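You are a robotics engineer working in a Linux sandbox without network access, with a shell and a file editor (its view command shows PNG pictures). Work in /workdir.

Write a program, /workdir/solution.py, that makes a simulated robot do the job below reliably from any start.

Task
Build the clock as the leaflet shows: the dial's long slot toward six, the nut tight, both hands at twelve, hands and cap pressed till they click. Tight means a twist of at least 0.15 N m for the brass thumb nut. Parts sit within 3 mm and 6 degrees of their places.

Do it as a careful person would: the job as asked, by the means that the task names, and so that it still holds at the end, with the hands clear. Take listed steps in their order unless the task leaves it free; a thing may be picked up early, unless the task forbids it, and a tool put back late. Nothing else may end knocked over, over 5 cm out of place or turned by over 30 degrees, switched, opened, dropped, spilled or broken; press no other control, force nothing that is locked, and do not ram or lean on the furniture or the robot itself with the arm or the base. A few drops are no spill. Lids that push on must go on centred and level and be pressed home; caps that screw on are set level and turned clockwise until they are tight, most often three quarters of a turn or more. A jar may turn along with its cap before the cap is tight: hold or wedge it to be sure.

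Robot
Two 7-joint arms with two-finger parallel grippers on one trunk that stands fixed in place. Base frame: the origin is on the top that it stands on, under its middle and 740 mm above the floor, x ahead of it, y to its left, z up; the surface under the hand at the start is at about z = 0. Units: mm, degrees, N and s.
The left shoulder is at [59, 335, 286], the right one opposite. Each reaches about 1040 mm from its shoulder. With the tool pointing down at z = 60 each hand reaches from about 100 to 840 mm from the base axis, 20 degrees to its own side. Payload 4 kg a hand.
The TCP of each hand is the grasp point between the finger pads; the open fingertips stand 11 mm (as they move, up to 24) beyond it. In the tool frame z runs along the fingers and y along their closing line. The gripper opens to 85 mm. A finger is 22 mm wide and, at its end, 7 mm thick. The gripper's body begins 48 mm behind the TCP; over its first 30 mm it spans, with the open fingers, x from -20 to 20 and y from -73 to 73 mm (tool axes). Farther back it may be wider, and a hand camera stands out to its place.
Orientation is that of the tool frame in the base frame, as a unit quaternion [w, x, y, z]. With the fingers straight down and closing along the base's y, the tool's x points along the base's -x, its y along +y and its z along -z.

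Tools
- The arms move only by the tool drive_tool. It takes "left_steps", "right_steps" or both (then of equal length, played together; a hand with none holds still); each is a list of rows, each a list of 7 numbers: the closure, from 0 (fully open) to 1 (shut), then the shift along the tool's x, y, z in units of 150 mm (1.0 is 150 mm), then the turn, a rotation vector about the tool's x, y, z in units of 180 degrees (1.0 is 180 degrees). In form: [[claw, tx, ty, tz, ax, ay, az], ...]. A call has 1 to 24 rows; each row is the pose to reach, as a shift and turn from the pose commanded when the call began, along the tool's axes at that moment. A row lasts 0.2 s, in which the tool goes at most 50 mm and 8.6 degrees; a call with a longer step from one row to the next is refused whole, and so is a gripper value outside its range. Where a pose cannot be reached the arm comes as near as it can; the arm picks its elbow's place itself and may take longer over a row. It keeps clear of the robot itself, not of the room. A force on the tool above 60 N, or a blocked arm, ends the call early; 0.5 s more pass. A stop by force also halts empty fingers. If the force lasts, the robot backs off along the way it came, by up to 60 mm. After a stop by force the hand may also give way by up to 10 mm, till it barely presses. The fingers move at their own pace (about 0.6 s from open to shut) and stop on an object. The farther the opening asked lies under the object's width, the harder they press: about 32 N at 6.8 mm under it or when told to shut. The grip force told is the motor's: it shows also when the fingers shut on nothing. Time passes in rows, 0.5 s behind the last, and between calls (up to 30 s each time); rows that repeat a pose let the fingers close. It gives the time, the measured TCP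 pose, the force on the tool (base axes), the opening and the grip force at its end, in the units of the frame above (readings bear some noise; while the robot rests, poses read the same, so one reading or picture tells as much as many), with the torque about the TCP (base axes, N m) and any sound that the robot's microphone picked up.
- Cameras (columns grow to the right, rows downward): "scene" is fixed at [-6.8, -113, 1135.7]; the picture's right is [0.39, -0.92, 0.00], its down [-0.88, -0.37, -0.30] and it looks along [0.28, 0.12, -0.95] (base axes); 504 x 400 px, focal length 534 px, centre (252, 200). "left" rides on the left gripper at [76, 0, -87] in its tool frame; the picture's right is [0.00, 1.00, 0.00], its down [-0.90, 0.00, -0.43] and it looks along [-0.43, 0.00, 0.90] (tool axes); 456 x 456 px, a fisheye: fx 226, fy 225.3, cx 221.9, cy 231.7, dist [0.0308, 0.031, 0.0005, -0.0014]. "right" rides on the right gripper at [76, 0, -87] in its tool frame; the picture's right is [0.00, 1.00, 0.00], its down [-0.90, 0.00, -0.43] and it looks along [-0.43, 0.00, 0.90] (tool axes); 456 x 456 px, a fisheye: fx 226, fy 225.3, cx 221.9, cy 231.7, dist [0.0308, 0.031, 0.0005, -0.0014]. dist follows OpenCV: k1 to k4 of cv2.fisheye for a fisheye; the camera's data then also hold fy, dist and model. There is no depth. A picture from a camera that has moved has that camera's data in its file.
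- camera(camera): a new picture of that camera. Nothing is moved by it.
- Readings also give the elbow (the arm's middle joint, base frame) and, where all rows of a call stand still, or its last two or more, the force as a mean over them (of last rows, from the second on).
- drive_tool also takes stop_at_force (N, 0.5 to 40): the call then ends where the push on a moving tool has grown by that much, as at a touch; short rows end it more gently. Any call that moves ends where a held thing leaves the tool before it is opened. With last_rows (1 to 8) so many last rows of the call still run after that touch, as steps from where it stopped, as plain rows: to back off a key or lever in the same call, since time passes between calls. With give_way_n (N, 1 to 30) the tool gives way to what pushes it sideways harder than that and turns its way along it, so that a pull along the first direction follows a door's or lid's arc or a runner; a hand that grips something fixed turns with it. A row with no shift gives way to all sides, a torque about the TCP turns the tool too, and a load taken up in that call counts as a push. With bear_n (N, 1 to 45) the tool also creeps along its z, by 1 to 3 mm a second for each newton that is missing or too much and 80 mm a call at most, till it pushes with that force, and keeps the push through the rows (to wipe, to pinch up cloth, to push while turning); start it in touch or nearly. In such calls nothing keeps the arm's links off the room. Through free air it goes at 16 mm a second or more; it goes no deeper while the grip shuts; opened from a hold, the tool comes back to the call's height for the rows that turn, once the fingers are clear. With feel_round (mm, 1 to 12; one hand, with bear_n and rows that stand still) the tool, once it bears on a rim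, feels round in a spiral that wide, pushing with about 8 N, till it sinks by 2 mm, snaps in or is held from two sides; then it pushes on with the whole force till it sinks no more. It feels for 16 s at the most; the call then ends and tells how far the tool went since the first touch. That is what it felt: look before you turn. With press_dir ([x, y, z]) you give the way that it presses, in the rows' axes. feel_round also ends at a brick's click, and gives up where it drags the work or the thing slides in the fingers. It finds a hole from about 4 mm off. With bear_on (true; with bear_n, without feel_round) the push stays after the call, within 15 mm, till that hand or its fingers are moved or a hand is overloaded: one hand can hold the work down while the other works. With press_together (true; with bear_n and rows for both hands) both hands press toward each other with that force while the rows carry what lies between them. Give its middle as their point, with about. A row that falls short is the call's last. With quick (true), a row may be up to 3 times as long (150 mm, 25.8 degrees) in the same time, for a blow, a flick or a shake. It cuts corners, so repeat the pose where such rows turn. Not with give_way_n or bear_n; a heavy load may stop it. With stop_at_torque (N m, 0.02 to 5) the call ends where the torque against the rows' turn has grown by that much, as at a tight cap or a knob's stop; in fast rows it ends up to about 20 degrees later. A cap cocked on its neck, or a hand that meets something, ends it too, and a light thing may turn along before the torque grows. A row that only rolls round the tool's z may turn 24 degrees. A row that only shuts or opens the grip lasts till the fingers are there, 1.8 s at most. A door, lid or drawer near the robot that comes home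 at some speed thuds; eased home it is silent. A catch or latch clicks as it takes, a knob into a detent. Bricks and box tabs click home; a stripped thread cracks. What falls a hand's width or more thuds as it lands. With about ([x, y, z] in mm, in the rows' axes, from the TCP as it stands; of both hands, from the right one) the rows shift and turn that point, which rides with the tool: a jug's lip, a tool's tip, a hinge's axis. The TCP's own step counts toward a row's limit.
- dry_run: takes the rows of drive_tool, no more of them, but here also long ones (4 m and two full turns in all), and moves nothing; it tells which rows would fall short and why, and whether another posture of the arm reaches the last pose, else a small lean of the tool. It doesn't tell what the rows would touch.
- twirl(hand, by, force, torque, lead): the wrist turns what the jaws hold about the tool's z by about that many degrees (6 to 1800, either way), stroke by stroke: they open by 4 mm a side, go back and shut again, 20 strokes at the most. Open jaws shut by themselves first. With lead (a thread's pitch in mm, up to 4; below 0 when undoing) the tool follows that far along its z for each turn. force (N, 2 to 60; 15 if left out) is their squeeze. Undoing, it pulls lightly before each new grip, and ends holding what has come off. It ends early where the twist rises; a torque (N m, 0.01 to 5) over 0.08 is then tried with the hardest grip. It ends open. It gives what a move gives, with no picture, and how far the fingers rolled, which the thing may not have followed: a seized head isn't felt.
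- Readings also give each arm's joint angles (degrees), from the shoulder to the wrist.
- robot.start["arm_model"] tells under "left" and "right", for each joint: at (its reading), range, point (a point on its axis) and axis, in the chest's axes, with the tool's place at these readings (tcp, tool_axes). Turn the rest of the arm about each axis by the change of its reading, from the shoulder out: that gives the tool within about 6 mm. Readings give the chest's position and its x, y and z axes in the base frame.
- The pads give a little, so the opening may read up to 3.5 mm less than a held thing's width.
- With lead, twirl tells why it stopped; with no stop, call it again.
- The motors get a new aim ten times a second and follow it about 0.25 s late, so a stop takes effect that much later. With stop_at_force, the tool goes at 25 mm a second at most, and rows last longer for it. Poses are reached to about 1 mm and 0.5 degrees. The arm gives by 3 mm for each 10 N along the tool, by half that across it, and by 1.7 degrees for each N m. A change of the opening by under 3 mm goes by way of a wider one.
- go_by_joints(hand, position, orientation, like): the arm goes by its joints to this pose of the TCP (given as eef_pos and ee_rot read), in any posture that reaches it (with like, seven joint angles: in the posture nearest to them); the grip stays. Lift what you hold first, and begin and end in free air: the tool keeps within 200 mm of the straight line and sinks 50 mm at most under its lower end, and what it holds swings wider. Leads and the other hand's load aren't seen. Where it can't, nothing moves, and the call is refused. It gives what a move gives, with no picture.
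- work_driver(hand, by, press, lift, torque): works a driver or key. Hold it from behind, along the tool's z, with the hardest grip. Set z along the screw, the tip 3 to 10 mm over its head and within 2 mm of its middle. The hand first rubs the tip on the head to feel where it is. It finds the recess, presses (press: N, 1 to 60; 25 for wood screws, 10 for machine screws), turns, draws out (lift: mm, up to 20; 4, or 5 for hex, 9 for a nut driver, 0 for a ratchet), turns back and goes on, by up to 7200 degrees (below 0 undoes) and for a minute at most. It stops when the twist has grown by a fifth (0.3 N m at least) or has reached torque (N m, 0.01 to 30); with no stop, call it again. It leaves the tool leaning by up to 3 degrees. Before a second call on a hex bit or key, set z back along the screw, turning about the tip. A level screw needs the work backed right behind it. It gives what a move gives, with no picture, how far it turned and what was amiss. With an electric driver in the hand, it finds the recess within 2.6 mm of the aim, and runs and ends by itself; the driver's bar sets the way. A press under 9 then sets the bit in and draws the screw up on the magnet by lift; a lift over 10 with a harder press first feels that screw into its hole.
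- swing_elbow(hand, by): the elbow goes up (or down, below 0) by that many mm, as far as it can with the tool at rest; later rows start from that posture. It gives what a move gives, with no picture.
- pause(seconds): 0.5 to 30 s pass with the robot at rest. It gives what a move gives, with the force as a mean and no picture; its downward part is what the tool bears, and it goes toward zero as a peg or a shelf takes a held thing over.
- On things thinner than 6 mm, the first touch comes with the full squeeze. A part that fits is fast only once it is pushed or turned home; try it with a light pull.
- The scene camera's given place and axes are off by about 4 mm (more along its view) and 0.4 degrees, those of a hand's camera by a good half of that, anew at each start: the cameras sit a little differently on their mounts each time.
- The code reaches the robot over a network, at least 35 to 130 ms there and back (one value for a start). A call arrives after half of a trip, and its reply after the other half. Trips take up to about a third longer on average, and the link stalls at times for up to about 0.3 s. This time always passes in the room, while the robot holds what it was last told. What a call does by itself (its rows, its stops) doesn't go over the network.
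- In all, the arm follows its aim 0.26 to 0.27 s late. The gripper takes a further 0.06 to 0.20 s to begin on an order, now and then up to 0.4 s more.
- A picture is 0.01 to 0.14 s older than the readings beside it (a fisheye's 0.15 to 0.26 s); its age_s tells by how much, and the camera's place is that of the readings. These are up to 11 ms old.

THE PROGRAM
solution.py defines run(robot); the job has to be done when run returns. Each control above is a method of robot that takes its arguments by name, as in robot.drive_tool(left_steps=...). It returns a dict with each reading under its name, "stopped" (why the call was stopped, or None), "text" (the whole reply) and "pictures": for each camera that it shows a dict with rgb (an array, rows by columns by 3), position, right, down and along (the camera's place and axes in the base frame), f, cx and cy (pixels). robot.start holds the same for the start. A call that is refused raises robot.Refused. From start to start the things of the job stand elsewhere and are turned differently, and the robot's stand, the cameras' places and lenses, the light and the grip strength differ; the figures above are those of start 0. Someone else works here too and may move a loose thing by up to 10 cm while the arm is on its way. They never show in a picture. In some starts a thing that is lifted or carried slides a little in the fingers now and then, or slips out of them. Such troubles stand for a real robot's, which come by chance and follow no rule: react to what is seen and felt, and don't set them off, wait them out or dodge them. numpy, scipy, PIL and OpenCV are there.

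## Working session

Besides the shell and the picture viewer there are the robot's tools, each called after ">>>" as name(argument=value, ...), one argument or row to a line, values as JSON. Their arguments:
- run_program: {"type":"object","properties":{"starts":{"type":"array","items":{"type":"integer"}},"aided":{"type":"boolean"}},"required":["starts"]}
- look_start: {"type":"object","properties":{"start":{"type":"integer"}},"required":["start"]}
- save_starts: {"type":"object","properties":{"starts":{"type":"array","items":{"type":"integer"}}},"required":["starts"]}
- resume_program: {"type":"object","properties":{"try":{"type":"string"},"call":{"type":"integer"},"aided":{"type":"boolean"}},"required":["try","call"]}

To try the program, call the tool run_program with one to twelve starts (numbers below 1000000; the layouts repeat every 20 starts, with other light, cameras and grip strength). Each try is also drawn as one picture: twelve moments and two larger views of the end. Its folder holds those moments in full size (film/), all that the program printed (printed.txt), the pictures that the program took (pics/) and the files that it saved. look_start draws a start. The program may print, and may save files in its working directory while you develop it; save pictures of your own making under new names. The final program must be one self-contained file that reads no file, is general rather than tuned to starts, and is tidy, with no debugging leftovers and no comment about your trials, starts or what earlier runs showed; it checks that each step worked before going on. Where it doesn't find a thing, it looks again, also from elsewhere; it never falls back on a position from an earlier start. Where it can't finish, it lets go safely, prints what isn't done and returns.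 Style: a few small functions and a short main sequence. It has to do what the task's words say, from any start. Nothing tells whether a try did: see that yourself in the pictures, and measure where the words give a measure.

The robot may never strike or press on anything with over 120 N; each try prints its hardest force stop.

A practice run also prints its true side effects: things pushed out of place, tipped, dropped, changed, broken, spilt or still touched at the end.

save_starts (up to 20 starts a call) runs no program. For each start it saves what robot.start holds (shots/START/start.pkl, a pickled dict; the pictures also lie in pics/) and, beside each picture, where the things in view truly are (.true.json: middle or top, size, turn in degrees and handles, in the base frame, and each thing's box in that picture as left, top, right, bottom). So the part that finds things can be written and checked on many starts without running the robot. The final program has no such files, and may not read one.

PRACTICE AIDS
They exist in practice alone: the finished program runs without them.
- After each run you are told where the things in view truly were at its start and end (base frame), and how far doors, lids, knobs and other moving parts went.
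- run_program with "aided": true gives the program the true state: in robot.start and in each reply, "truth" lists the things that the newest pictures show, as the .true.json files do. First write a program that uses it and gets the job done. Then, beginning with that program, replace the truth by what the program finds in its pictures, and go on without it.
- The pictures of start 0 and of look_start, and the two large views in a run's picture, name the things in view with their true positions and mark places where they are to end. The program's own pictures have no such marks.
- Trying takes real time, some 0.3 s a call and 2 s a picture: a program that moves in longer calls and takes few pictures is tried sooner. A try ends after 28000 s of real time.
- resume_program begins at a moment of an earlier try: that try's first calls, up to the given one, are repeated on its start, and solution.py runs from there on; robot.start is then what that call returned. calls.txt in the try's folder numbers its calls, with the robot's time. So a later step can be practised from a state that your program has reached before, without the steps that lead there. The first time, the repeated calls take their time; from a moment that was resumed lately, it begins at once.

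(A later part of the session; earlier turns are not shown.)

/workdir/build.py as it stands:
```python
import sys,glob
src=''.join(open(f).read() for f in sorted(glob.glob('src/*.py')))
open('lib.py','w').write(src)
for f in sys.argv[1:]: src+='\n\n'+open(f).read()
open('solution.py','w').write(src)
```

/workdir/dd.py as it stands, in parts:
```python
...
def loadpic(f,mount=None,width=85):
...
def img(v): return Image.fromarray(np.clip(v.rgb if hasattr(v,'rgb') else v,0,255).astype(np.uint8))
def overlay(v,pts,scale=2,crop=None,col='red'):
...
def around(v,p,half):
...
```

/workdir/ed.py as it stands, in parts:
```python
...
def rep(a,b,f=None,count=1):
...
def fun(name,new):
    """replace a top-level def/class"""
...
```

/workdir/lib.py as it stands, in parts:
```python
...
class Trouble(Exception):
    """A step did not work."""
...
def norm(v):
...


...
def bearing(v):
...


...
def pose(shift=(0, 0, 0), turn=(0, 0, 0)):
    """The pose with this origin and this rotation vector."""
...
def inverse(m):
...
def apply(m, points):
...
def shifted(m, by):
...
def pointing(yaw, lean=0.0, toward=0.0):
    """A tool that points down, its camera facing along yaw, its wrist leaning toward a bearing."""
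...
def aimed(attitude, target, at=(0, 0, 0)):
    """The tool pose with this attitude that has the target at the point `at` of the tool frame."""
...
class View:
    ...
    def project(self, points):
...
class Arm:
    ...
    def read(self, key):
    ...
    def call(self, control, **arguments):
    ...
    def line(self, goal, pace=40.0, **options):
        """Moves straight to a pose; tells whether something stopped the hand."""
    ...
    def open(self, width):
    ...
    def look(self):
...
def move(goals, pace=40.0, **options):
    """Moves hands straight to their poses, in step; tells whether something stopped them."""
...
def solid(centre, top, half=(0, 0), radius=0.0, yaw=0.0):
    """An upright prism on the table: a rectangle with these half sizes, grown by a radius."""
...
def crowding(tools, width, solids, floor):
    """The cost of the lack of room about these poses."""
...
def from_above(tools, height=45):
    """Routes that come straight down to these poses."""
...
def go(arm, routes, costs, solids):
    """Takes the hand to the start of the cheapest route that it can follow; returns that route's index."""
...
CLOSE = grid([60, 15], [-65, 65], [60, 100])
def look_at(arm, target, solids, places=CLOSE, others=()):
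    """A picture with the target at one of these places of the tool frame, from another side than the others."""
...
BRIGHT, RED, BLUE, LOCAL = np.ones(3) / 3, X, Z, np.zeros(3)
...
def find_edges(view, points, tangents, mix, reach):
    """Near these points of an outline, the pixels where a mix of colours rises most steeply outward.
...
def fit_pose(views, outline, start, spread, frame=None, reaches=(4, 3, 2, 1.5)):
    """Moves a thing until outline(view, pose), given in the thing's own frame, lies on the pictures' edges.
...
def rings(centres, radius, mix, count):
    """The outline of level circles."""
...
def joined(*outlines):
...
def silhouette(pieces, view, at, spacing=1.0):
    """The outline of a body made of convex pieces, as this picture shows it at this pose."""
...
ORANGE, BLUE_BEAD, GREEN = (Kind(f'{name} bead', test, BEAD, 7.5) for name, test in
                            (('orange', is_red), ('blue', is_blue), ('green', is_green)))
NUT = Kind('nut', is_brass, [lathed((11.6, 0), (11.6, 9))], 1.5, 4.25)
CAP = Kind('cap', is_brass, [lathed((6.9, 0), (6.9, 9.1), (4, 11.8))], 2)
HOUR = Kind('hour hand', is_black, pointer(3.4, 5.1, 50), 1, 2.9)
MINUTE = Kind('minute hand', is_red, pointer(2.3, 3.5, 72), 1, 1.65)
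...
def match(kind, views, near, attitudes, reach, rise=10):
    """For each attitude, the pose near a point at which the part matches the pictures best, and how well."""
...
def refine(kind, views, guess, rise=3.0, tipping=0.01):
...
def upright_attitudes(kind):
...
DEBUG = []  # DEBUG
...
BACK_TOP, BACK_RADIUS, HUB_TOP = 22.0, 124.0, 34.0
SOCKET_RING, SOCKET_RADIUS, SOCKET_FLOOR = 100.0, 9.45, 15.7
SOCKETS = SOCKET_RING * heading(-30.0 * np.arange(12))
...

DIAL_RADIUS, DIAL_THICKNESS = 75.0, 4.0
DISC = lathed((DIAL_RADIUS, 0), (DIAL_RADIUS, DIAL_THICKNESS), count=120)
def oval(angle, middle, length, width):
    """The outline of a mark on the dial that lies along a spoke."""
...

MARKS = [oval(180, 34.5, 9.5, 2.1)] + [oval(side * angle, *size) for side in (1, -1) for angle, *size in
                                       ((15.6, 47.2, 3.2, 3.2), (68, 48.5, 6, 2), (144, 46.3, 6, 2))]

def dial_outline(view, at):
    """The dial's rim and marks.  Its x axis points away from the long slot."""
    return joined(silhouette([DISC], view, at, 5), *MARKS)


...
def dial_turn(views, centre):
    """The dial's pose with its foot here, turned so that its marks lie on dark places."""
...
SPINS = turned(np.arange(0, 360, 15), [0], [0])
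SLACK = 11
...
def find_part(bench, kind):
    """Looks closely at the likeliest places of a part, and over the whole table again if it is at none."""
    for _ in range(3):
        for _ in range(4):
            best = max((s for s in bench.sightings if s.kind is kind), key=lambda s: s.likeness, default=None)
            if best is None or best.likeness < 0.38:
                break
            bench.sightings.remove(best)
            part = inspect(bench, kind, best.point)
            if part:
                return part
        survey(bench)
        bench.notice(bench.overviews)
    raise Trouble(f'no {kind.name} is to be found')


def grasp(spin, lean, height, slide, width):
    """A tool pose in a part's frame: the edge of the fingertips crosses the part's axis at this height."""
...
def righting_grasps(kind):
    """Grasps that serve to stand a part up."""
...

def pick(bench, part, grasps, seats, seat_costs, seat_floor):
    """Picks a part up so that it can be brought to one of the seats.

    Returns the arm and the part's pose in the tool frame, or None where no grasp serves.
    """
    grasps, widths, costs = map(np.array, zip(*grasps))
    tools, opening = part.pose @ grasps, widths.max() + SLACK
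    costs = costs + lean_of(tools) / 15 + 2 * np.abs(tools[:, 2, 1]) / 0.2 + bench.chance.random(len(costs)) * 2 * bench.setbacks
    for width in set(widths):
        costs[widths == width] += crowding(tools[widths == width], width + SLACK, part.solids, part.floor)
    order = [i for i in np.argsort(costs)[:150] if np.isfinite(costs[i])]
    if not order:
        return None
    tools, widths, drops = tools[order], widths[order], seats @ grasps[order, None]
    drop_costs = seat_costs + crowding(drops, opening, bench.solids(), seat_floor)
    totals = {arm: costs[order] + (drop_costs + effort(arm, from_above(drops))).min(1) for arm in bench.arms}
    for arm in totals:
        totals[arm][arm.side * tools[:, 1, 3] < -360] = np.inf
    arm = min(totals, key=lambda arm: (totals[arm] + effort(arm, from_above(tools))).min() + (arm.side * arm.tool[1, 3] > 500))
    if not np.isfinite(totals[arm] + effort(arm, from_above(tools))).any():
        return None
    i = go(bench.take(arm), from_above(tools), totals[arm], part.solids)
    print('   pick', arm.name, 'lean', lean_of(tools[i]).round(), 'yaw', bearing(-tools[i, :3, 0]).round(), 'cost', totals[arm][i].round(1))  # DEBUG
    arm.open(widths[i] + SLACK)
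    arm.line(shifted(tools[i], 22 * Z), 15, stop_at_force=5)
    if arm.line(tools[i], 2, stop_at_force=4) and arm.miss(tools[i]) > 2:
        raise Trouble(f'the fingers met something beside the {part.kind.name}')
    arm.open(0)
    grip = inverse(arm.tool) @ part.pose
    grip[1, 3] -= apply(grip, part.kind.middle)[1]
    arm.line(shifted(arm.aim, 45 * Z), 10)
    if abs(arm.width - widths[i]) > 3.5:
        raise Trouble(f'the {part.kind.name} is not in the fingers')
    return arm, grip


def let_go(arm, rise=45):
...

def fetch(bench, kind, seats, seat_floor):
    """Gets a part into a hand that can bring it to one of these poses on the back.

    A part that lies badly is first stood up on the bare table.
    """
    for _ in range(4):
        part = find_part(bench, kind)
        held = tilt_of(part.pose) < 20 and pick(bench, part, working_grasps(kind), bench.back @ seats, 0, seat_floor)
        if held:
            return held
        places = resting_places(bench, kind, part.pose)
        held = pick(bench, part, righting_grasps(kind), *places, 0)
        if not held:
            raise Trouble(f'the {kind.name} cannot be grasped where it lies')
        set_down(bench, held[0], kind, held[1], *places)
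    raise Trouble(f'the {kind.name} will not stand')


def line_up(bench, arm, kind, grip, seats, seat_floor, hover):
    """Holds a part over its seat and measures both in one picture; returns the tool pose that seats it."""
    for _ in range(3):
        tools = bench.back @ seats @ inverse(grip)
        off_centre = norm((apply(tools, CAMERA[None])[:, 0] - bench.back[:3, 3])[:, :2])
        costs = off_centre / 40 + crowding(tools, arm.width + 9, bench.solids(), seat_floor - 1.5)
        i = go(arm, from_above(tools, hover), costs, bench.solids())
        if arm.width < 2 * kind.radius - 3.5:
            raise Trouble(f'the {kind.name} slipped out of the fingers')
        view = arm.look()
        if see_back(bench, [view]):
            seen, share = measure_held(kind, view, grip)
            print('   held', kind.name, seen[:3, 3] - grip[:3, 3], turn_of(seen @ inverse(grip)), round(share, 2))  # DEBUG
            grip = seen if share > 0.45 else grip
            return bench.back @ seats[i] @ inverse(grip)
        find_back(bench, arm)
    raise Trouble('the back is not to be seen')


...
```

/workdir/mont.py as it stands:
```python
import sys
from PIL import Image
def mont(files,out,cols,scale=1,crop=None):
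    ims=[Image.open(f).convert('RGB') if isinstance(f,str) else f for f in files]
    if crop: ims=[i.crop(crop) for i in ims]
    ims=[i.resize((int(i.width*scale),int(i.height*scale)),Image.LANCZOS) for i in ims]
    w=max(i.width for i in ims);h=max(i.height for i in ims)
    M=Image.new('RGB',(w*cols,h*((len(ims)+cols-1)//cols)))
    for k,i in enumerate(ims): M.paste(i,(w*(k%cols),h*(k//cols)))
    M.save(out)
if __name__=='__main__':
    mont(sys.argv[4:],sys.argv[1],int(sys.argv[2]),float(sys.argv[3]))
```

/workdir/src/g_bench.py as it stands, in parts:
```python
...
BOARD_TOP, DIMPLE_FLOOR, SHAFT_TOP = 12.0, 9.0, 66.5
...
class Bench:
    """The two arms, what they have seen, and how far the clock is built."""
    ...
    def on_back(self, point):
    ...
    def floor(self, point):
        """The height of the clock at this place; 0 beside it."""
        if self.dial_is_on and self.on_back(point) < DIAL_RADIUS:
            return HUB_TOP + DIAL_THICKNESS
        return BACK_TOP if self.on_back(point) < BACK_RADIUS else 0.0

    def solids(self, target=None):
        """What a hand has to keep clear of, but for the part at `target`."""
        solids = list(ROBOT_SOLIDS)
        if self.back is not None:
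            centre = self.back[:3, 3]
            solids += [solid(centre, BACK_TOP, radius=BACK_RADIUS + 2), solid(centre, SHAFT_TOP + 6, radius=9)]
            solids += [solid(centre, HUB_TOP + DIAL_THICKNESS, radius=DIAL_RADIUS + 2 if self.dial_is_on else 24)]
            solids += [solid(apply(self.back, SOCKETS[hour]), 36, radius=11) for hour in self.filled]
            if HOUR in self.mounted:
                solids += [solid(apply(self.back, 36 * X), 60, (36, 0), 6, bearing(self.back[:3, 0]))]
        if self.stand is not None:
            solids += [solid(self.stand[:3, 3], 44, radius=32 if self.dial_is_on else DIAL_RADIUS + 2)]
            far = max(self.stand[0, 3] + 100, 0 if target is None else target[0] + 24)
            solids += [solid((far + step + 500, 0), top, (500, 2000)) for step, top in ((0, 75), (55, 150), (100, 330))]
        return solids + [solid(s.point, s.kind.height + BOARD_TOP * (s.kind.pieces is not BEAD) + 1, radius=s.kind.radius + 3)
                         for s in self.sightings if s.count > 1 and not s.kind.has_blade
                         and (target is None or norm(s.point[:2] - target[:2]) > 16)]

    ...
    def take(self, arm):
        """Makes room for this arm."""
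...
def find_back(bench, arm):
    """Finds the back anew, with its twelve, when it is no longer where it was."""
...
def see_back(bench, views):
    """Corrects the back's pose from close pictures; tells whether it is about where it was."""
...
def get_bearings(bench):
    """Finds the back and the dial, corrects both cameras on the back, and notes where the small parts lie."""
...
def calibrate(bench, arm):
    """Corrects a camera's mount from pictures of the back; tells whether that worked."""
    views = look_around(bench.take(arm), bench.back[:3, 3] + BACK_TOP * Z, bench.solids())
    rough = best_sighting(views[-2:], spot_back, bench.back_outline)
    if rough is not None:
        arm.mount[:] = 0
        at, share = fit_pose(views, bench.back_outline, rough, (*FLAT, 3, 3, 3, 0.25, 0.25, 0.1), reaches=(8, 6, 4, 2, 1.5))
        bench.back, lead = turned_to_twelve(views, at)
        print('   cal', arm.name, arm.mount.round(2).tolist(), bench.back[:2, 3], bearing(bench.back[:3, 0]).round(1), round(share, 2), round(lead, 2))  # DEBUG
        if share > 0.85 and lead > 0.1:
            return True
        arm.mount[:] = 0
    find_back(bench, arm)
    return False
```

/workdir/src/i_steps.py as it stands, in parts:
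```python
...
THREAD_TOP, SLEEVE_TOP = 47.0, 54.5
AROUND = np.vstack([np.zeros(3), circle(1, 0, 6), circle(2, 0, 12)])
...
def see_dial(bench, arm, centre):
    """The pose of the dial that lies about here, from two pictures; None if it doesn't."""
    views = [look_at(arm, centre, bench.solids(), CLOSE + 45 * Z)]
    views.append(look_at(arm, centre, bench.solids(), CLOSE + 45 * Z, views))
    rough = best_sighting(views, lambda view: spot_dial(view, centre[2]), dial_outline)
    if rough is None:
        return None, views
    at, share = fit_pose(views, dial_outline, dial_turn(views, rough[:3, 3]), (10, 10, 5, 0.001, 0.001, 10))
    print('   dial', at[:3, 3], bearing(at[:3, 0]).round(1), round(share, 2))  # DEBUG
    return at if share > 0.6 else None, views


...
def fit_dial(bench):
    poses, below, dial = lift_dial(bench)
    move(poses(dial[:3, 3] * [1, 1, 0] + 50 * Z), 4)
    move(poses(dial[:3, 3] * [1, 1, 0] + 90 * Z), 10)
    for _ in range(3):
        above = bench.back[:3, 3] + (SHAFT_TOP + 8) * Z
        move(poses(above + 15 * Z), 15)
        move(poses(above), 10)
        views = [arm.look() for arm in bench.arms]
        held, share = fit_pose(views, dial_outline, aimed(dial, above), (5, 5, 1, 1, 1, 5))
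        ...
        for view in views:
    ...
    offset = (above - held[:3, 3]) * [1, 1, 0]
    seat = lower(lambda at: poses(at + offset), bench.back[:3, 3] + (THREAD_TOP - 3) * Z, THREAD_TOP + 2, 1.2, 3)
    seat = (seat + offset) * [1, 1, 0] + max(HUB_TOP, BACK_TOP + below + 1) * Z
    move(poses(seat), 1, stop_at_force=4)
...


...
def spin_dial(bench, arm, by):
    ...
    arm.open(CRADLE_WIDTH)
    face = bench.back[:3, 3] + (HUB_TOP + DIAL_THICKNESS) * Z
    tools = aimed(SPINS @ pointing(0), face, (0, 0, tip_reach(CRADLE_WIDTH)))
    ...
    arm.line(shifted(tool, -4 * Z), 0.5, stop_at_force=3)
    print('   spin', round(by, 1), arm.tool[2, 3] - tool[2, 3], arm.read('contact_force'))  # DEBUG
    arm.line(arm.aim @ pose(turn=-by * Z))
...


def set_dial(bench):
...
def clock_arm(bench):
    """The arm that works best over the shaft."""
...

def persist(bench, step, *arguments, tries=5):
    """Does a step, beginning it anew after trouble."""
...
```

>>> run_program(
  starts=[0,15],
)

```text
start 0: the program crashed; ended at 183 s after 120 calls; force stops 0; side effects: none; picture: runs/027_start0/film.png
truly, at the start (base frame, mm): oak clock back middle [266.0, -74.0, 33.0], turned -98.0 degrees; orange glass bead middle [374.0, 392.0, 10.0], turned -69.0 degrees; green glass bead middle [417.0, 334.0, 10.0], turned 152.0 degrees; green glass bead middle [120.0, 146.0, 10.0], turned 112.0 degrees; blue glass bead middle [445.0, 139.0, 19.0], turned -90.0 degrees; green glass bead middle [209.0, 229.0, 10.0], turned 162.0 degrees; green glass bead middle [486.0, 57.0, 10.0], turned 160.0 degrees; blue glass bead middle [387.0, 271.0, 19.0], turned -90.0 degrees; green glass bead middle [208.0, 138.0, 10.0], turned 48.0 degrees; green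 glass bead middle [307.0, 329.0, 10.0], turned -13.0 degrees; blue glass bead middle [193.0, 288.0, 10.0], turned 42.0 degrees; green glass bead middle [247.0, 332.0, 10.0], turned 88.0 degrees; green glass bead middle [288.0, 391.0, 10.0], turned 4.0 degrees; sand dollar dial middle [413.0, -395.0, 38.0], turned -90.0 degrees; brass thumb nut middle [429.0, -253.0, 17.0], turned 113.0 degrees; short hour hand middle [363.0, -539.0, 3.0], turned 39.0 degrees
truly, at the end (base frame, mm): oak clock back middle [266.0, -75.0, 33.0], turned -98.0 degrees; orange glass bead middle [374.0, 392.0, 10.0], turned -69.0 degrees; green glass bead middle [417.0, 334.0, 10.0], turned 152.0 degrees; green glass bead middle [120.0, 146.0, 10.0], turned 112.0 degrees; blue glass bead middle [445.0, 139.0, 19.0], turned -90.0 degrees; green glass bead middle [486.0, 57.0, 10.0], turned 160.0 degrees; blue glass bead middle [387.0, 271.0, 19.0], turned -90.0 degrees; green glass bead middle [307.0, 329.0, 10.0], turned -13.0 degrees; green glass bead middle [288.0, 391.0, 10.0], turned 4.0 degrees; sand dollar dial middle [254.0, -74.0, 36.0], turned -87.0 degrees; brass thumb nut middle [429.0, -253.0, 17.0], turned 113.0 degrees; short hour hand middle [363.0, -539.0, 3.0], turned 39.0 degrees; long minute hand middle [329.0, -266.0, 15.0], turned -56.0 degrees; brass centre cap middle [344.0, -321.0, 18.0], turned 104.0 degrees; bead board middle [358.0, 205.0, 6.0], turned -90.0 degrees; dial board middle [357.0, -365.0, 22.0], turned -90.0 degrees
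   cal right [0.74, 1.33, 2.52, -0.43, 0.01, -0.0] [252.9 -73. ] -8.5 0.79 0.44
   cal right [1.38, 2.15, 2.24, -0.23, -0.01, 0.0] [252.7 -72.8] -8.4 0.88 0.58
   cal left [0.09, -0.59, 1.11, -0.24, 0.37, 0.03] [253.6 -73. ] -8.5 0.85 0.45
   dial [ 413.1 -395.8   35.4] 0.3 0.82
   cradle [(105, 15), (285, 15)]
   held dial [-0.6 -0.1 -1. ] [-0.3  0.5  1.6] 0.57
   back [253.2 -73.5] -8.4 0.89
   lower [0. 0.] -0.8 (array([-1.1,  4.4]), array([-3.2,  7.3, -0.6])) (array([ 0.6, -2.1]), array([ 1.7, -7.8, -1. ]))
   dial [254.5 -74.4  33.6] 3.8 0.61
   back [254.4 -73.7] -8.3 0.9
   spin -12.2 -0.418161221151891 [ 0.5 -0.1  0.8]
   spun [-0.1  0.1  0. ] [-0. -0.  0.]
   dial [254.8 -74.4  34. ] 3.6 0.5
   back [254.2 -73.6] -8.4 0.9
Traceback (most recent call last):
  File "solution.py", line 1498, in run
    set_dial(B)
    ~~~~~~~~^^^
  File "solution.py", line 1455, in set_dial
    error = dial_error(bench, arm)
  File "solution.py", line 1433, in dial_error
    raise Trouble('the dial is not on the shaft')
<run_path>.Trouble: the dial is not on the shaft

start 15: the program crashed; ended at 170 s after 109 calls; force stops 0; side effects: none; picture: runs/027_start15/film.png
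truly, at the start (base frame, mm): oak clock back middle [364.0, -230.0, 33.0], turned -90.0 degrees; orange glass bead middle [513.0, -40.0, 9.0], turned 64.0 degrees; green glass bead middle [445.0, 227.0, 10.0], turned -81.0 degrees; green glass bead middle [254.0, -74.0, 10.0], turned -102.0 degrees; blue glass bead middle [190.0, 54.0, 10.0], turned -18.0 degrees; green glass bead middle [303.0, 236.0, 10.0], turned 166.0 degrees; green glass bead middle [412.0, -72.0, 10.0], turned 140.0 degrees; blue glass bead middle [463.0, -73.0, 10.0], turned 72.0 degrees; green glass bead middle [52.0, 93.0, 10.0], turned 59.0 degrees; green glass bead middle [490.0, 20.0, 10.0], turned -148.0 degrees; blue glass bead middle [212.0, 197.0, 10.0], turned -13.0 degrees; green glass bead middle [352.0, 165.0, 10.0], turned -31.0 degrees; green glass bead middle [139.0, -259.0, 10.0], turned 82.0 degrees; sand dollar dial middle [413.0, -545.0, 38.0], turned -90.0 degrees; brass thumb nut middle [400.0, -389.0, 12.0], turned -172.0 degrees; short hour hand middle [293.0, -656.0, 10.0], turned -178.0 degrees
truly, at the end (base frame, mm): oak clock back middle [364.0, -230.0, 33.0], turned -90.0 degrees; orange glass bead middle [513.0, -40.0, 9.0], turned 64.0 degrees; green glass bead middle [445.0, 227.0, 10.0], turned -81.0 degrees; green glass bead middle [254.0, -74.0, 10.0], turned -102.0 degrees; blue glass bead middle [190.0, 54.0, 10.0], turned -18.0 degrees; green glass bead middle [303.0, 236.0, 10.0], turned 166.0 degrees; green glass bead middle [412.0, -72.0, 10.0], turned 140.0 degrees; blue glass bead middle [463.0, -73.0, 10.0], turned 72.0 degrees; green glass bead middle [52.0, 93.0, 10.0], turned 59.0 degrees; green glass bead middle [490.0, 20.0, 10.0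], turned -148.0 degrees; blue glass bead middle [212.0, 197.0, 10.0], turned -13.0 degrees; green glass bead middle [352.0, 165.0, 10.0], turned -31.0 degrees; green glass bead middle [139.0, -259.0, 10.0], turned 82.0 degrees; sand dollar dial middle [351.0, -230.0, 36.0], turned -86.0 degrees; brass thumb nut middle [400.0, -389.0, 12.0], turned -171.0 degrees; short hour hand middle [292.0, -656.0, 10.0], turned -177.0 degrees
   cal right [2.83, -0.55, -0.81, -0.06, 0.1, 0.0] [ 350.3 -230.5] -0.0 0.85 0.6
   cal right [2.35, -1.38, -1.16, -0.23, 0.18, 0.01] [ 350.1 -230.7] 0.1 0.94 0.37
   cal left [-0.38, 1.08, 3.98, -0.42, -0.24, -0.02] [ 350.6 -230.3] -0.2 0.89 0.55
   dial [ 411.9 -545.8   35.8] 0.5 0.75
   cradle [(105, 37), (285, 15)]
   held dial [-0.1  1.7  1.5] [ 0.7 -0.6  1.5] 0.64
   back [ 350.5 -230.5] -0.2 0.91
   lower [0. 0.] -0.6 (array([-0.9,  2.4]), array([-2.5,  3.7, -1. ])) (array([ 1.2, -2.3]), array([ 2. , -4.2, -1. ]))
   dial [ 349.7 -231.2   33.8] 3.7 0.54
   back [ 350.  -230.8] -0.2 0.79
Traceback (most recent call last):
  File "solution.py", line 1498, in run
    set_dial(B)
    ~~~~~~~~^^^
  File "solution.py", line 1455, in set_dial
    error = dial_error(bench, arm)
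  File "solution.py", line 1433, in dial_error
    raise Trouble('the dial is not on the shaft')
<run_path>.Trouble: the dial is not on the shaft
```

```bash
cd /workdir; cat > t/d1.py <<'E'
import sys; sys.path.insert(0,'.')
from dd import *
import lib
o=[]
for run,m,c in (('027_start0',[0.09, -0.59, 1.11, -0.24, 0.37, 0.03],[254.5,-74.4,34]),('027_start15',[-0.38, 1.08, 3.98, -0.42, -0.24, -0.02],[350,-231,34])):
    fs=sorted(glob.glob(f'runs/{run}/pics/*.png')); print([f[-14:] for f in fs[-6:]])
    V=[loadpic(f,np.array(m) if 'left' in f else np.array([1.38, 2.15, 2.24, -0.23, -0.01, 0.0] if c[0]<300 else [2.35, -1.38, -1.16, -0.23, 0.18, 0.01]),width=66) for f in fs[-2:]]
    at,q=fit_pose(V,dial_outline,dial_turn(V,np.array(c)),(10,10,5,.001,.001,10)); print(at[:3,3],q)
    for v in V:
        p,t,mix=dial_outline(v,at); u,n,good,sh=find_edges(v,apply(at,p),t@at[:3,:3].T,mix,1.5); r=((u-v.project(apply(at,p)))*n).sum(1)
        rim=~mix.any(1); print(good[rim&sh].mean().round(2),np.median(r[rim&good]).round(2),good[~rim&sh].mean().round(2),np.round([np.median(x) for x in r[~rim].reshape(-1,12)],1))
        o.append(overlay(v,[(v.project(apply(at,p))[good],'red'),(v.project(apply(at,p))[~good],'yellow')],2,around(v,at[:3,3],110)))
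    o+=[img(loadpic(f)) for f in (fs[-6:-4] if c[0]<300 else fs[-4:-2])]
mont(o,'v/a.png',4)
E
python3 t/d1.py
```

```text
['s/115_left.png', '/116_right.png', 's/128_left.png', 's/130_left.png', 's/142_left.png', 's/144_left.png']
[254.68 -74.29  34.07] 0.49295774647887325
0.59 -0.32 0.65 [-0.3 -0.9 -1.1 -1.2 -1.2 -1.3 -0.4]
0.72 -0.43 0.89 [-0.3  0.1 -0.3 -2.2 -0.3 -0.2 -0.4]
['/085_right.png', '/088_right.png', 's/117_left.png', '/118_right.png', 's/130_left.png', 's/132_left.png']
[ 349.65 -231.25   33.75] 0.5521126760563381
0.94 -0.41 0.75 [-0.5 -0.5  1.1 -1.3 -0.5 -0.6 -0.5]
0.61 0.0 0.75 [-0.4 -0.7 -0.4 -2.7 -0.7 -1.2 -0.7]
```

View /workdir/v/a.png

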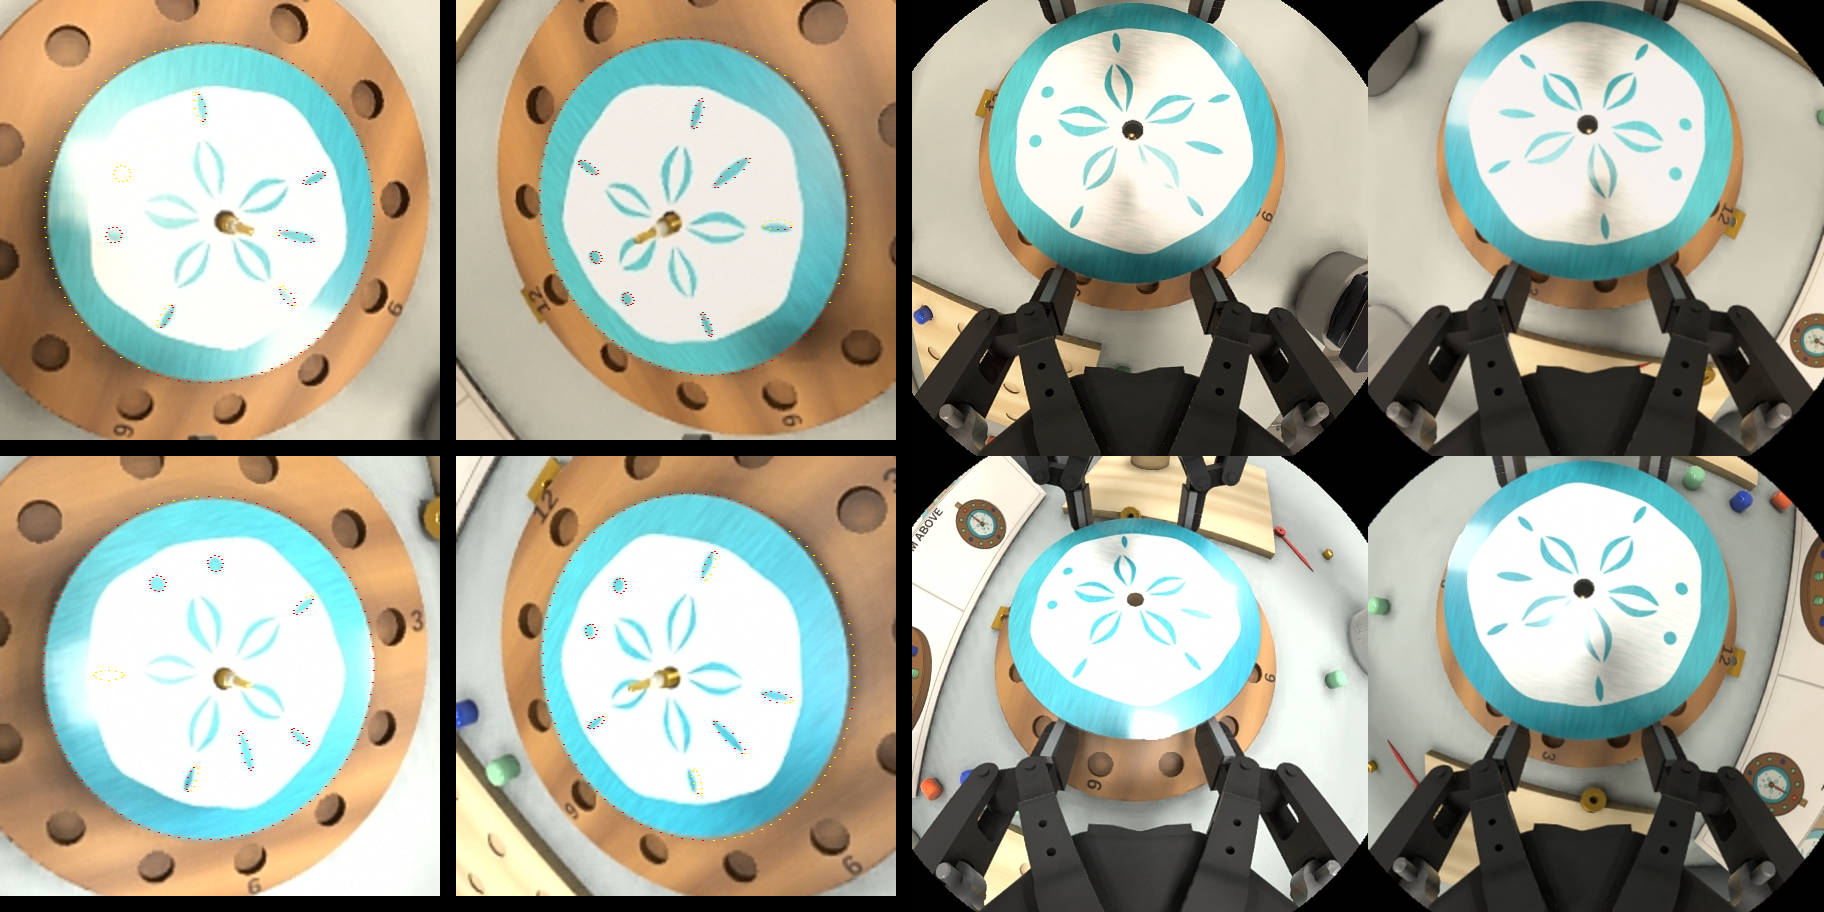

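```bash
cd /workdir; python3 - <<'E'
from ed import *
rep("return joined(silhouette([DISC], view, at, 5), *MARKS)","return joined(rings(DIAL_THICKNESS * Z, DIAL_RADIUS - 0.3, LOCAL, 90), *MARKS)")
rep("oval(180, 34.5, 9.5, 2.1)","oval(180, 34.5, 9.2, 1.9)")
rep("((15.6, 47.2, 3.2, 3.2), (68, 48.5, 6, 2), (144, 46.3, 6, 2))","((15.6, 47.2, 3, 3), (68, 48.5, 5.7, 1.7), (144, 46.3, 5.7, 1.7))")
rep("return at if share > 0.6 else None, views","return at if share > 0.45 else None, views")
rep("if share > 0.85 and lead > 0.1","if share > 0.72 and lead > 0.1")
rep("    print('   spin', round(by, 1)","    arm.line(shifted(arm.aim, -1.7 * Z))\n    print('   spin', round(by, 1)")
rep('''            solids += [solid(centre, BACK_TOP, radius=BACK_RADIUS + 2), solid(centre, SHAFT_TOP + 6, radius=9)]
            solids += [solid(centre, HUB_TOP + DIAL_THICKNESS, radius=DIAL_RADIUS + 2 if self.dial_is_on else 24)]
            solids += [solid(apply(self.back, SOCKETS[hour]), 36, radius=11) for hour in self.filled]
            if HOUR in self.mounted:
                solids += [solid(apply(self.back, 36 * X), 60, (36, 0), 6, bearing(self.back[:3, 0]))]
''','''            solids += [solid(centre, BACK_TOP, radius=BACK_RADIUS + 2),
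                       solid(centre, DIAL_TOP, radius=DIAL_RADIUS + 1 if self.dial_is_on else 24)]
            solids += [solid(apply(self.back, SOCKETS[hour]), 36, radius=11) for hour in self.filled]
            if target is None or self.on_back(target) > 5:
                solids += [solid(centre, SHAFT_TOP + 8, radius=9), solid(centre, 48, radius=13)]
                solids += [solid(apply(self.back, 36 * X), 60, (36, 0), 6, bearing(self.back[:3, 0]))] * (HOUR in self.mounted)
''')
rep("HUB_TOP + DIAL_THICKNESS","DIAL_TOP",'src/g_bench.py',0)
rep("(HUB_TOP + DIAL_THICKNESS)","DIAL_TOP",'src/i_steps.py',0)
rep("DIAL_RADIUS, DIAL_THICKNESS = 75.0, 4.0","DIAL_RADIUS, DIAL_THICKNESS, DIAL_TOP = 75.0, 4.0, 38.0")
rep("def pick(bench, part, grasps, seats, seat_costs, seat_floor):","def pick(bench, part, grasps, seats, seat_costs):")
rep("drop_costs = seat_costs + crowding(drops, opening, bench.solids(), seat_floor)","drop_costs = seat_costs + crowding(drops, opening, bench.solids(seats[0, :3, 3]), bench.floor(seats[0, :3, 3]))")
rep("arm.line(shifted(arm.aim, 45 * Z), 10)\n    if abs","arm.line(shifted(arm.aim, max(seats[0, 2, 3] + 32 - part.floor, 45) * Z), 10)\n    if abs")
rep("def fetch(bench, kind, seats, seat_floor):","def fetch(bench, kind, seats):")
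rep("bench.back @ seats, 0, seat_floor)","bench.back @ seats, 0)")
rep("righting_grasps(kind), *places, 0)","righting_grasps(kind), *places)")
rep("def line_up(bench, arm, kind, grip, seats, seat_floor, hover):","def line_up(bench, arm, kind, grip, seats, hover):")
rep('''        tools = bench.back @ seats @ inverse(grip)
''','''        tools, seat = bench.back @ seats @ inverse(grip), apply(bench.back, seats[0, :3, 3])
''')
rep("bench.solids(), seat_floor - 1.5)","bench.solids(seat), bench.floor(seat) - 3)")
rep("key=lambda s: s.likeness, default=None)","default=None,\n                       key=lambda s: s.likeness + 0.3 * (s.likeness > 0.5 and bench.floor(s.point) > 0))")
fun('lower','''
def lower(goals, drop, step, force, slack=1.0):
    """Lowers a held part by `drop` to these poses of the hands, trying a little to each side where it is stopped.

    Returns the offset with which it came within `slack` of the goal, or None.
    """
    for offset in AROUND * step:
        move({arm: shifted(goal, offset + drop * Z) for arm, goal in goals.items()}, 4)
        move({arm: shifted(goal, offset) for arm, goal in goals.items()}, force / 6, stop_at_force=force)
        short = np.mean([arm.tool[2, 3] - goal[2, 3] for arm, goal in goals.items()])
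        print('   lower', offset[:2], round(short, 1), *[(a.tool[:2, 3] - goals[a][:2, 3], a.read('contact_force')) for a in goals], next(iter(goals)).shared['reply'].get('heard', ''))  # DEBUG
        if short < slack:
            return offset
        move({arm: shifted(arm.aim, 2.5 * Z) for arm in goals}, 3)
    return None
''')
rep('''    seat = lower(lambda at: poses(at + offset), bench.back[:3, 3] + (THREAD_TOP - 3) * Z, THREAD_TOP + 2, 1.2, 3)
    seat = (seat + offset) * [1, 1, 0] + max''','''    seat = bench.back[:3, 3] + offset
    move(poses(seat + (SHAFT_TOP + 4) * Z), 4)
    move(poses(seat + (THREAD_TOP + 2) * Z), 1.5, stop_at_force=4)
    seat = seat + lower(poses(seat + (THREAD_TOP - 3) * Z), 5, 1.2, 3)
    seat = seat + max''')
s=open('src/i_steps.py').read()
i=s.index('def persist')
open('src/i_steps.py','w').write(s[:i].rstrip()+'\n')
open('src/j_main.py','w').write('''

# ---------------------------------------------------------------- nut, beads, hands and cap

NUT_START, PITCH, TIGHT = 45.5, 1.25, 0.2


def see_on_shaft(bench, arm, kind, foot):
    """The pose, in the back's frame, of the part that sits on the shaft about this high; None if there is none."""
    point = bench.back[:3, 3] + foot * Z + kind.middle
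    views = [look_at(arm, point, bench.solids(), CLOSE + 10 * Z)]
    views.append(look_at(arm, point, bench.solids(), CLOSE + 10 * Z, views))
    if not see_back(bench, views):
        find_back(bench, arm)
        return see_on_shaft(bench, arm, kind, foot)
    near = apply(bench.back, foot * Z + kind.centre)
    poses, scores = match(kind, views, near, bench.back @ upright_attitudes(kind), 14 if kind.has_blade else 3)
    at, share = refine(kind, views, poses[scores.argmax()])
    at = inverse(bench.back) @ at
    print('   on shaft', kind.name, at[:3, 3], bearing(at[:3, 0]).round(1), round(share, 2), round(float(scores.max()), 2))  # DEBUG
    return at if share > 0.4 and norm(at[:2, 3]) < 3 else None


def screw(arm, turns):
    """Turns the nut clockwise; tells whether it came tight."""
    for _ in range(turns):
        reply = arm.call('twirl', hand=arm.name, by=360, force=15, torque=TIGHT, lead=PITCH)
        arm.aim, arm.claw = arm.tool, 1 - arm.width / 85
        print('   twirl', arm.tool[:3, 3], reply['stopped'], reply.get('heard', ''))  # DEBUG
        if reply['stopped']:
            break
    return 'torque' in str(reply['stopped'])


def start_nut(bench):
    seats = shifted(SPINS, NUT_START * Z)
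    arm, grip = fetch(bench, NUT, seats)
    tool = line_up(bench, arm, NUT, grip, seats, 32)
    arm.line(shifted(tool, 24 * Z), 5)
    arm.line(shifted(tool, 5 * Z), 1, stop_at_force=3)
    offset = lower({arm: shifted(tool, -0.5 * Z)}, 5, 1, 3, 1.5)
    arm.open(arm.width + 7)
    arm.line(aimed(pointing(bearing(-tool[:3, 0])), bench.back[:3, 3] + arm.aim[2, 3] * Z))
    screw(arm, 1)
    let_go(arm)
    if see_on_shaft(bench, arm, NUT, NUT_START) is None:
        raise Trouble('the nut is not on the shaft')
    bench.mounted.append(NUT)


def tighten_nut(bench):
    arm = bench.take(clock_arm(bench))
    tight = False
    for _ in range(3):
        nut = see_on_shaft(bench, arm, NUT, DIAL_TOP + 3)
        if nut is None:
            break
        if tight and nut[2, 3] < DIAL_TOP + 2.5:
            return
        arm.open(2 * NUT.radius + SLACK)
        foot = np.clip(nut[2, 3], DIAL_TOP, NUT_START)
        tools = bench.back @ SPINS @ grasp(0, 0, foot + NUT.tips + 1, 0, 2 * NUT.radius)
        arm.line(tools[go(arm, from_above(tools), 0, bench.solids())], 2, stop_at_force=4)
        tight = screw(arm, int((foot - DIAL_TOP) / PITCH) + 2)
        let_go(arm)
    raise Trouble('the nut does not come tight')


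def is_in_socket(bench, arm, kind, hour):
    """Whether a picture from where the hand is shows this kind of bead standing in this socket."""
    view = arm.look()
    if not see_back(bench, [view]):
        return False
    seat = bench.back @ pose(SOCKETS[hour] + SOCKET_FLOOR * Z)
    poses, scores = match(kind, [view], apply(seat, kind.centre), seat[None], 8, 0)
    print('   socket', hour, (poses[0] - seat)[:2, 3], round(float(scores[0]), 2))  # DEBUG
    return scores[0] > 0.45 and norm((poses[0] - seat)[:2, 3]) < 2.5


def fit_bead(bench, kind, hour):
    seats = shifted(SPINS, SOCKETS[hour] + SOCKET_FLOOR * Z)
    arm, grip = fetch(bench, kind, seats)
    tool = line_up(bench, arm, kind, grip, seats, 30)
    lower({arm: tool}, 10, 1.2, 8, 3)
    let_go(arm, 40)
    if not is_in_socket(bench, arm, kind, hour):
        raise Trouble(f'the {kind.name} is not in its socket')
    bench.filled.append(hour)


def fit_on_shaft(bench, kind, touch, foot):
    """Puts a hand or the cap over the end of its shaft, which it meets at the height `touch`, and presses it home."""
    seats = shifted(SPINS[:1 if kind.has_blade else None], foot * Z)
    arm, grip = fetch(bench, kind, seats)
    tool = line_up(bench, arm, kind, grip, seats, 78 - foot)
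    arm.line(shifted(tool, (SHAFT_TOP + 3 - foot) * Z), 5)
    arm.line(shifted(tool, (touch + 2 - foot) * Z), 0.6, stop_at_force=2)
    offset = lower({arm: shifted(tool, (touch - 2.5 - foot) * Z)}, 4.5, 0.8, 2)
    for _ in range(24):
        arm.line(shifted(arm.aim, -0.7 * Z))
        reply = arm.shared['reply']
        print('    press', round(arm.tool[2, 3] - tool[2, 3] + foot, 1), arm.read('contact_force'), reply.get('heard', ''))  # DEBUG
        if reply.get('heard') or arm.read('contact_force')[2] > 14:
            break
    let_go(arm)
    see_on_shaft(bench, arm, kind, foot)
    bench.mounted.append(kind)


'''+s[i:])
E
cat > t/m1.py <<'E'
def run(robot):
    B=Bench(robot)
    get_bearings(B)
    fit_dial(B)
    set_dial(B)
    start_nut(B); tighten_nut(B)
    for k,hs in ((ORANGE,[0]),(BLUE_BEAD,[3,6,9])):
        for h in hs: fit_bead(B,k,h)
    fit_on_shaft(B,HOUR,54.5,48)
    fit_on_shaft(B,MINUTE,66.3,55)
    fit_on_shaft(B,CAP,66.3,62)
E
python3 build.py t/h.py t/m1.py && python3 -c "import solution"
```

```text
(no output)
```

>>> run_program(
  starts=[0,1],
)

```text
start 0: the program crashed; ended at 89 s after 54 calls; force stops 0; side effects: none; picture: runs/028_start0/film.png
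truly, at the start (base frame, mm): oak clock back middle [266.0, -74.0, 33.0], turned -98.0 degrees; orange glass bead middle [374.0, 392.0, 10.0], turned -69.0 degrees; green glass bead middle [417.0, 334.0, 10.0], turned 152.0 degrees; green glass bead middle [120.0, 146.0, 10.0], turned 112.0 degrees; blue glass bead middle [445.0, 139.0, 19.0], turned -90.0 degrees; green glass bead middle [209.0, 229.0, 10.0], turned 162.0 degrees; green glass bead middle [486.0, 57.0, 10.0], turned 160.0 degrees; blue glass bead middle [387.0, 271.0, 19.0], turned -90.0 degrees; green glass bead middle [208.0, 138.0, 10.0], turned 48.0 degrees; green glass bead middle [307.0, 329.0, 10.0], turned -13.0 degrees; blue glass bead middle [193.0, 288.0, 10.0], turned 42.0 degrees; green glass bead middle [247.0, 332.0, 10.0], turned 88.0 degrees; green glass bead middle [288.0, 391.0, 10.0], turned 4.0 degrees; sand dollar dial middle [413.0, -395.0, 38.0], turned -90.0 degrees; brass thumb nut middle [429.0, -253.0, 17.0], turned 113.0 degrees; short hour hand middle [363.0, -539.0, 3.0], turned 39.0 degrees
truly, at the end (base frame, mm): oak clock back middle [266.0, -74.0, 33.0], turned -98.0 degrees; orange glass bead middle [374.0, 392.0, 10.0], turned -69.0 degrees; green glass bead middle [417.0, 334.0, 10.0], turned 152.0 degrees; green glass bead middle [120.0, 146.0, 10.0], turned 112.0 degrees; blue glass bead middle [445.0, 139.0, 19.0], turned -90.0 degrees; green glass bead middle [209.0, 229.0, 10.0], turned 162.0 degrees; green glass bead middle [486.0, 57.0, 10.0], turned 160.0 degrees; blue glass bead middle [387.0, 271.0, 19.0], turned -90.0 degrees; green glass bead middle [208.0, 138.0, 10.0], turned 48.0 degrees; green glass bead middle [307.0, 329.0, 10.0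], turned -13.0 degrees; blue glass bead middle [193.0, 288.0, 10.0], turned 42.0 degrees; green glass bead middle [247.0, 332.0, 10.0], turned 88.0 degrees; green glass bead middle [288.0, 391.0, 10.0], turned 4.0 degrees; sand dollar dial middle [413.0, -395.0, 38.0], turned -90.0 degrees; brass thumb nut middle [429.0, -253.0, 17.0], turned 113.0 degrees; short hour hand middle [363.0, -539.0, 3.0], turned 39.0 degrees
   cal right [0.68, 1.5, 2.41, -0.32, 0.04, 0.01] [252.8 -73.1] -8.3 0.87 0.52
   cal left [0.19, -0.51, 0.7, -0.34, 0.34, 0.03] [253.7 -73.2] -8.3 0.97 0.49
   dial [ 413.3 -395.1   35.8] 0.1 0.74
Traceback (most recent call last):
  File "solution.py", line 1611, in run
    fit_dial(B)
    ~~~~~~~~^^^
  File "solution.py", line 1403, in fit_dial
    poses, below, dial = lift_dial(bench)
                         ~~~~~~~~~^^^^^^^
  File "solution.py", line 1366, in lift_dial
    sides = choose_cradle(bench, centre)
  File "solution.py", line 1340, in choose_cradle
    raise Trouble('the hands have no room beside the dial')
<run_path>.Trouble: the hands have no room beside the dial

start 1: the program ran to its end; ended at 835 s after 415 calls; force stops 0; side effects: none; picture: runs/028_start1/film.png
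truly, at the start (base frame, mm): oak clock back middle [364.0, -130.0, 33.0], turned -90.0 degrees; orange glass bead middle [281.0, 268.0, 10.0], turned -90.0 degrees; green glass bead middle [386.0, 330.0, 10.0], turned -101.0 degrees; green glass bead middle [502.0, 50.0, 10.0], turned 97.0 degrees; blue glass bead middle [290.0, 22.0, 10.0], turned 100.0 degrees; green glass bead middle [445.0, 299.0, 10.0], turned -24.0 degrees; green glass bead middle [487.0, 228.0, 10.0], turned -174.0 degrees; blue glass bead middle [493.0, 127.0, 10.0], turned 166.0 degrees; green glass bead middle [189.0, 117.0, 10.0], turned -33.0 degrees; green glass bead middle [398.0, 23.0, 10.0], turned 55.0 degrees; blue glass bead middle [332.0, 310.0, 10.0], turned -69.0 degrees; green glass bead middle [228.0, 144.0, 10.0], turned -100.0 degrees; green glass bead middle [260.0, 349.0, 10.0], turned 73.0 degrees; sand dollar dial middle [395.0, -438.0, 38.0], turned -92.0 degrees; brass thumb nut middle [368.0, -314.0, 17.0], turned -153.0 degrees; short hour hand middle [229.0, -595.0, 3.0], turned -55.0 degrees
truly, at the end (base frame, mm): oak clock back middle [363.0, -131.0, 33.0], turned -91.0 degrees; orange glass bead middle [451.0, -133.0, 25.0], turned -16.0 degrees; green glass bead middle [386.0, 330.0, 10.0], turned -101.0 degrees; green glass bead middle [502.0, 50.0, 10.0], turned 97.0 degrees; blue glass bead middle [348.0, -231.0, 25.0], turned 24.0 degrees; green glass bead middle [445.0, 299.0, 10.0], turned -24.0 degrees; green glass bead middle [487.0, 228.0, 10.0], turned -174.0 degrees; blue glass bead middle [353.0, -31.0, 25.0], turned -121.0 degrees; green glass bead middle [189.0, 117.0, 10.0], turned -33.0 degrees; green glass bead middle [398.0, 23.0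, 10.0], turned 55.0 degrees; blue glass bead middle [251.0, -130.0, 25.0], turned 79.0 degrees; green glass bead middle [228.0, 144.0, 10.0], turned -100.0 degrees; green glass bead middle [260.0, 349.0, 10.0], turned 73.0 degrees; sand dollar dial middle [351.0, -131.0, 36.0], turned -90.0 degrees; brass thumb nut middle [351.0, -131.0, 42.0], turned -125.0 degrees; short hour hand middle [372.0, -131.0, 51.0], turned -91.0 degrees
0.1,  0.2])) 
    press 51.6 [ 0.3 -0.3  0.3] 
    press 50.5 [0.4 0.2 0. ] 
    press 49.4 [0.1 0.6 0.4] 
    press 48.7 [-0.2 -0.2  1.5] 
    press 47.5 [-0.8  0.6 -0.9] snap
   back [ 351.9 -130.7] -1.2 0.9
   on shaft hour hand [-0.1 -0.1 47.9] -0.1 0.84 0.66
   saw minute hand right [ 250. -314.   10.] (array([ 211.7, -297.1,   11.3]), np.float64(0.0)) [(0.0, 1.0, 0.9)]
   pick left lean 0.0 yaw 144.0 cost 0.3
   back [ 350.4 -130.6] -1.4 0.82
   held minute hand [ 0.1 -0.6 -0.1] [2.8 9.1 1.8] 0.86
   lower [0. 0.] 1.7 (array([ 1.1, -0.2]), array([-0.7,  0.1, -0.2])) 
   lower [0.8 0. ] 0.4 (array([0.3, 0.2]), array([ 1.3,  0.4, -0.5])) 
    press 63.3 [0.9 1.1 0.9] 
    press 62.1 [ 1.3 -0.8  0.3] 
    press 62.1 [0.7 0.  0.1] 
    press 62.1 [ 0.2 -0.5  0.1] 
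    press 61.5 [ 0.4  0.4 -0.3] 
    press 61.0 [-0.5  0.1  1.9] 
    press 60.5 [-0.2  1.2  1.2] 
    press 59.9 [-0.4  0.1  2.2] 
    press 59.4 [-0.3  0.   1.4] 
    press 58.9 [-1.4  1.2  4.2] 
    press 57.8 [-1.1  1.6  4.5] 
    press 56.9 [-1.   2.6  4.2] 
    press 56.4 [-0.8  1.8  3.7] 
    press 55.8 [-1.3  2.6  4.4] 
    press 55.2 [-1.7  1.7  4.6] 
    press 54.7 [-1.6  3.4  5.3] 
    press 54.6 [-2.6  2.1  6.4] 
    press 54.6 [-2.3  2.2  9.7] 
    press 54.6 [-2.5  1.8  9. ] 
    press 54.6 [-3.   2.7  8.6] 
    press 54.6 [-4.4  3.6 10.1] 
    press 54.4 [-2.3  3.5 12.6] 
    press 54.4 [-2.1  2.8 11.7] 
    press 54.2 [-2.3  4.4 13.3] snap
   back [ 351.3 -130.6] -1.3 0.7
   on shaft minute hand [-0.2  0.2 54.2] 1.6 0.87 0.77
   saw cap right [ 123. -468.   10.] (array([ 120.4, -470.5,    0.3]), np.float64(0.0)) [(0.0, 1.0, 0.8)]
   pick right lean 24.0 yaw -60.0 cost 7.6
   back [ 352.1 -131.3] -1.1 0.92
   held cap [ 1.3 -1.2  1. ] [0.  0.1 0. ] 0.73
   lower [0. 0.] 2.5 (array([ 1. , -0.1]), array([-0.5, -0.6,  1.1])) 
   lower [0.8 0. ] 2.5 (array([1.1, 0. ]), array([ 0.2, -0.1,  1.3])) 
   lower [0.4 0.7] 1.2 (array([0.2, 0.1]), array([-0.5,  0.4, -0.8])) 
   lower [-0.4  0.7] 1.1 (array([0.2, 0. ]), array([-0.1, -0.1, -0.7])) 
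   lower [-0.8  0. ] -0.1 (array([0.2, 0.2]), array([-0.4, -0.9, -0.6])) 
    press 63.1 [ 0.2 -0.6  0.9] 
    press 63.0 [ 1.1 -0.9 -0.1] 
    press 63.1 [-1.9 -0.7  0.3] 
    press 62.7 [-0.8 -0.7  2. ] 
    press 62.6 [-1.  -0.8  3.2] 
    press 62.3 [-2.1  0.7  5.6] 
    press 62.2 [-1.7 -1.5  7.3] 
    press 62.2 [ 1.3 -1.   7.2] 
    press 61.5 [-2.2 -2.1  7.8] snap
   back [ 351.7 -131.8] -1.2 0.84
   on shaft cap [-0.  0. 61.] -0.0 0.83 0.56
```

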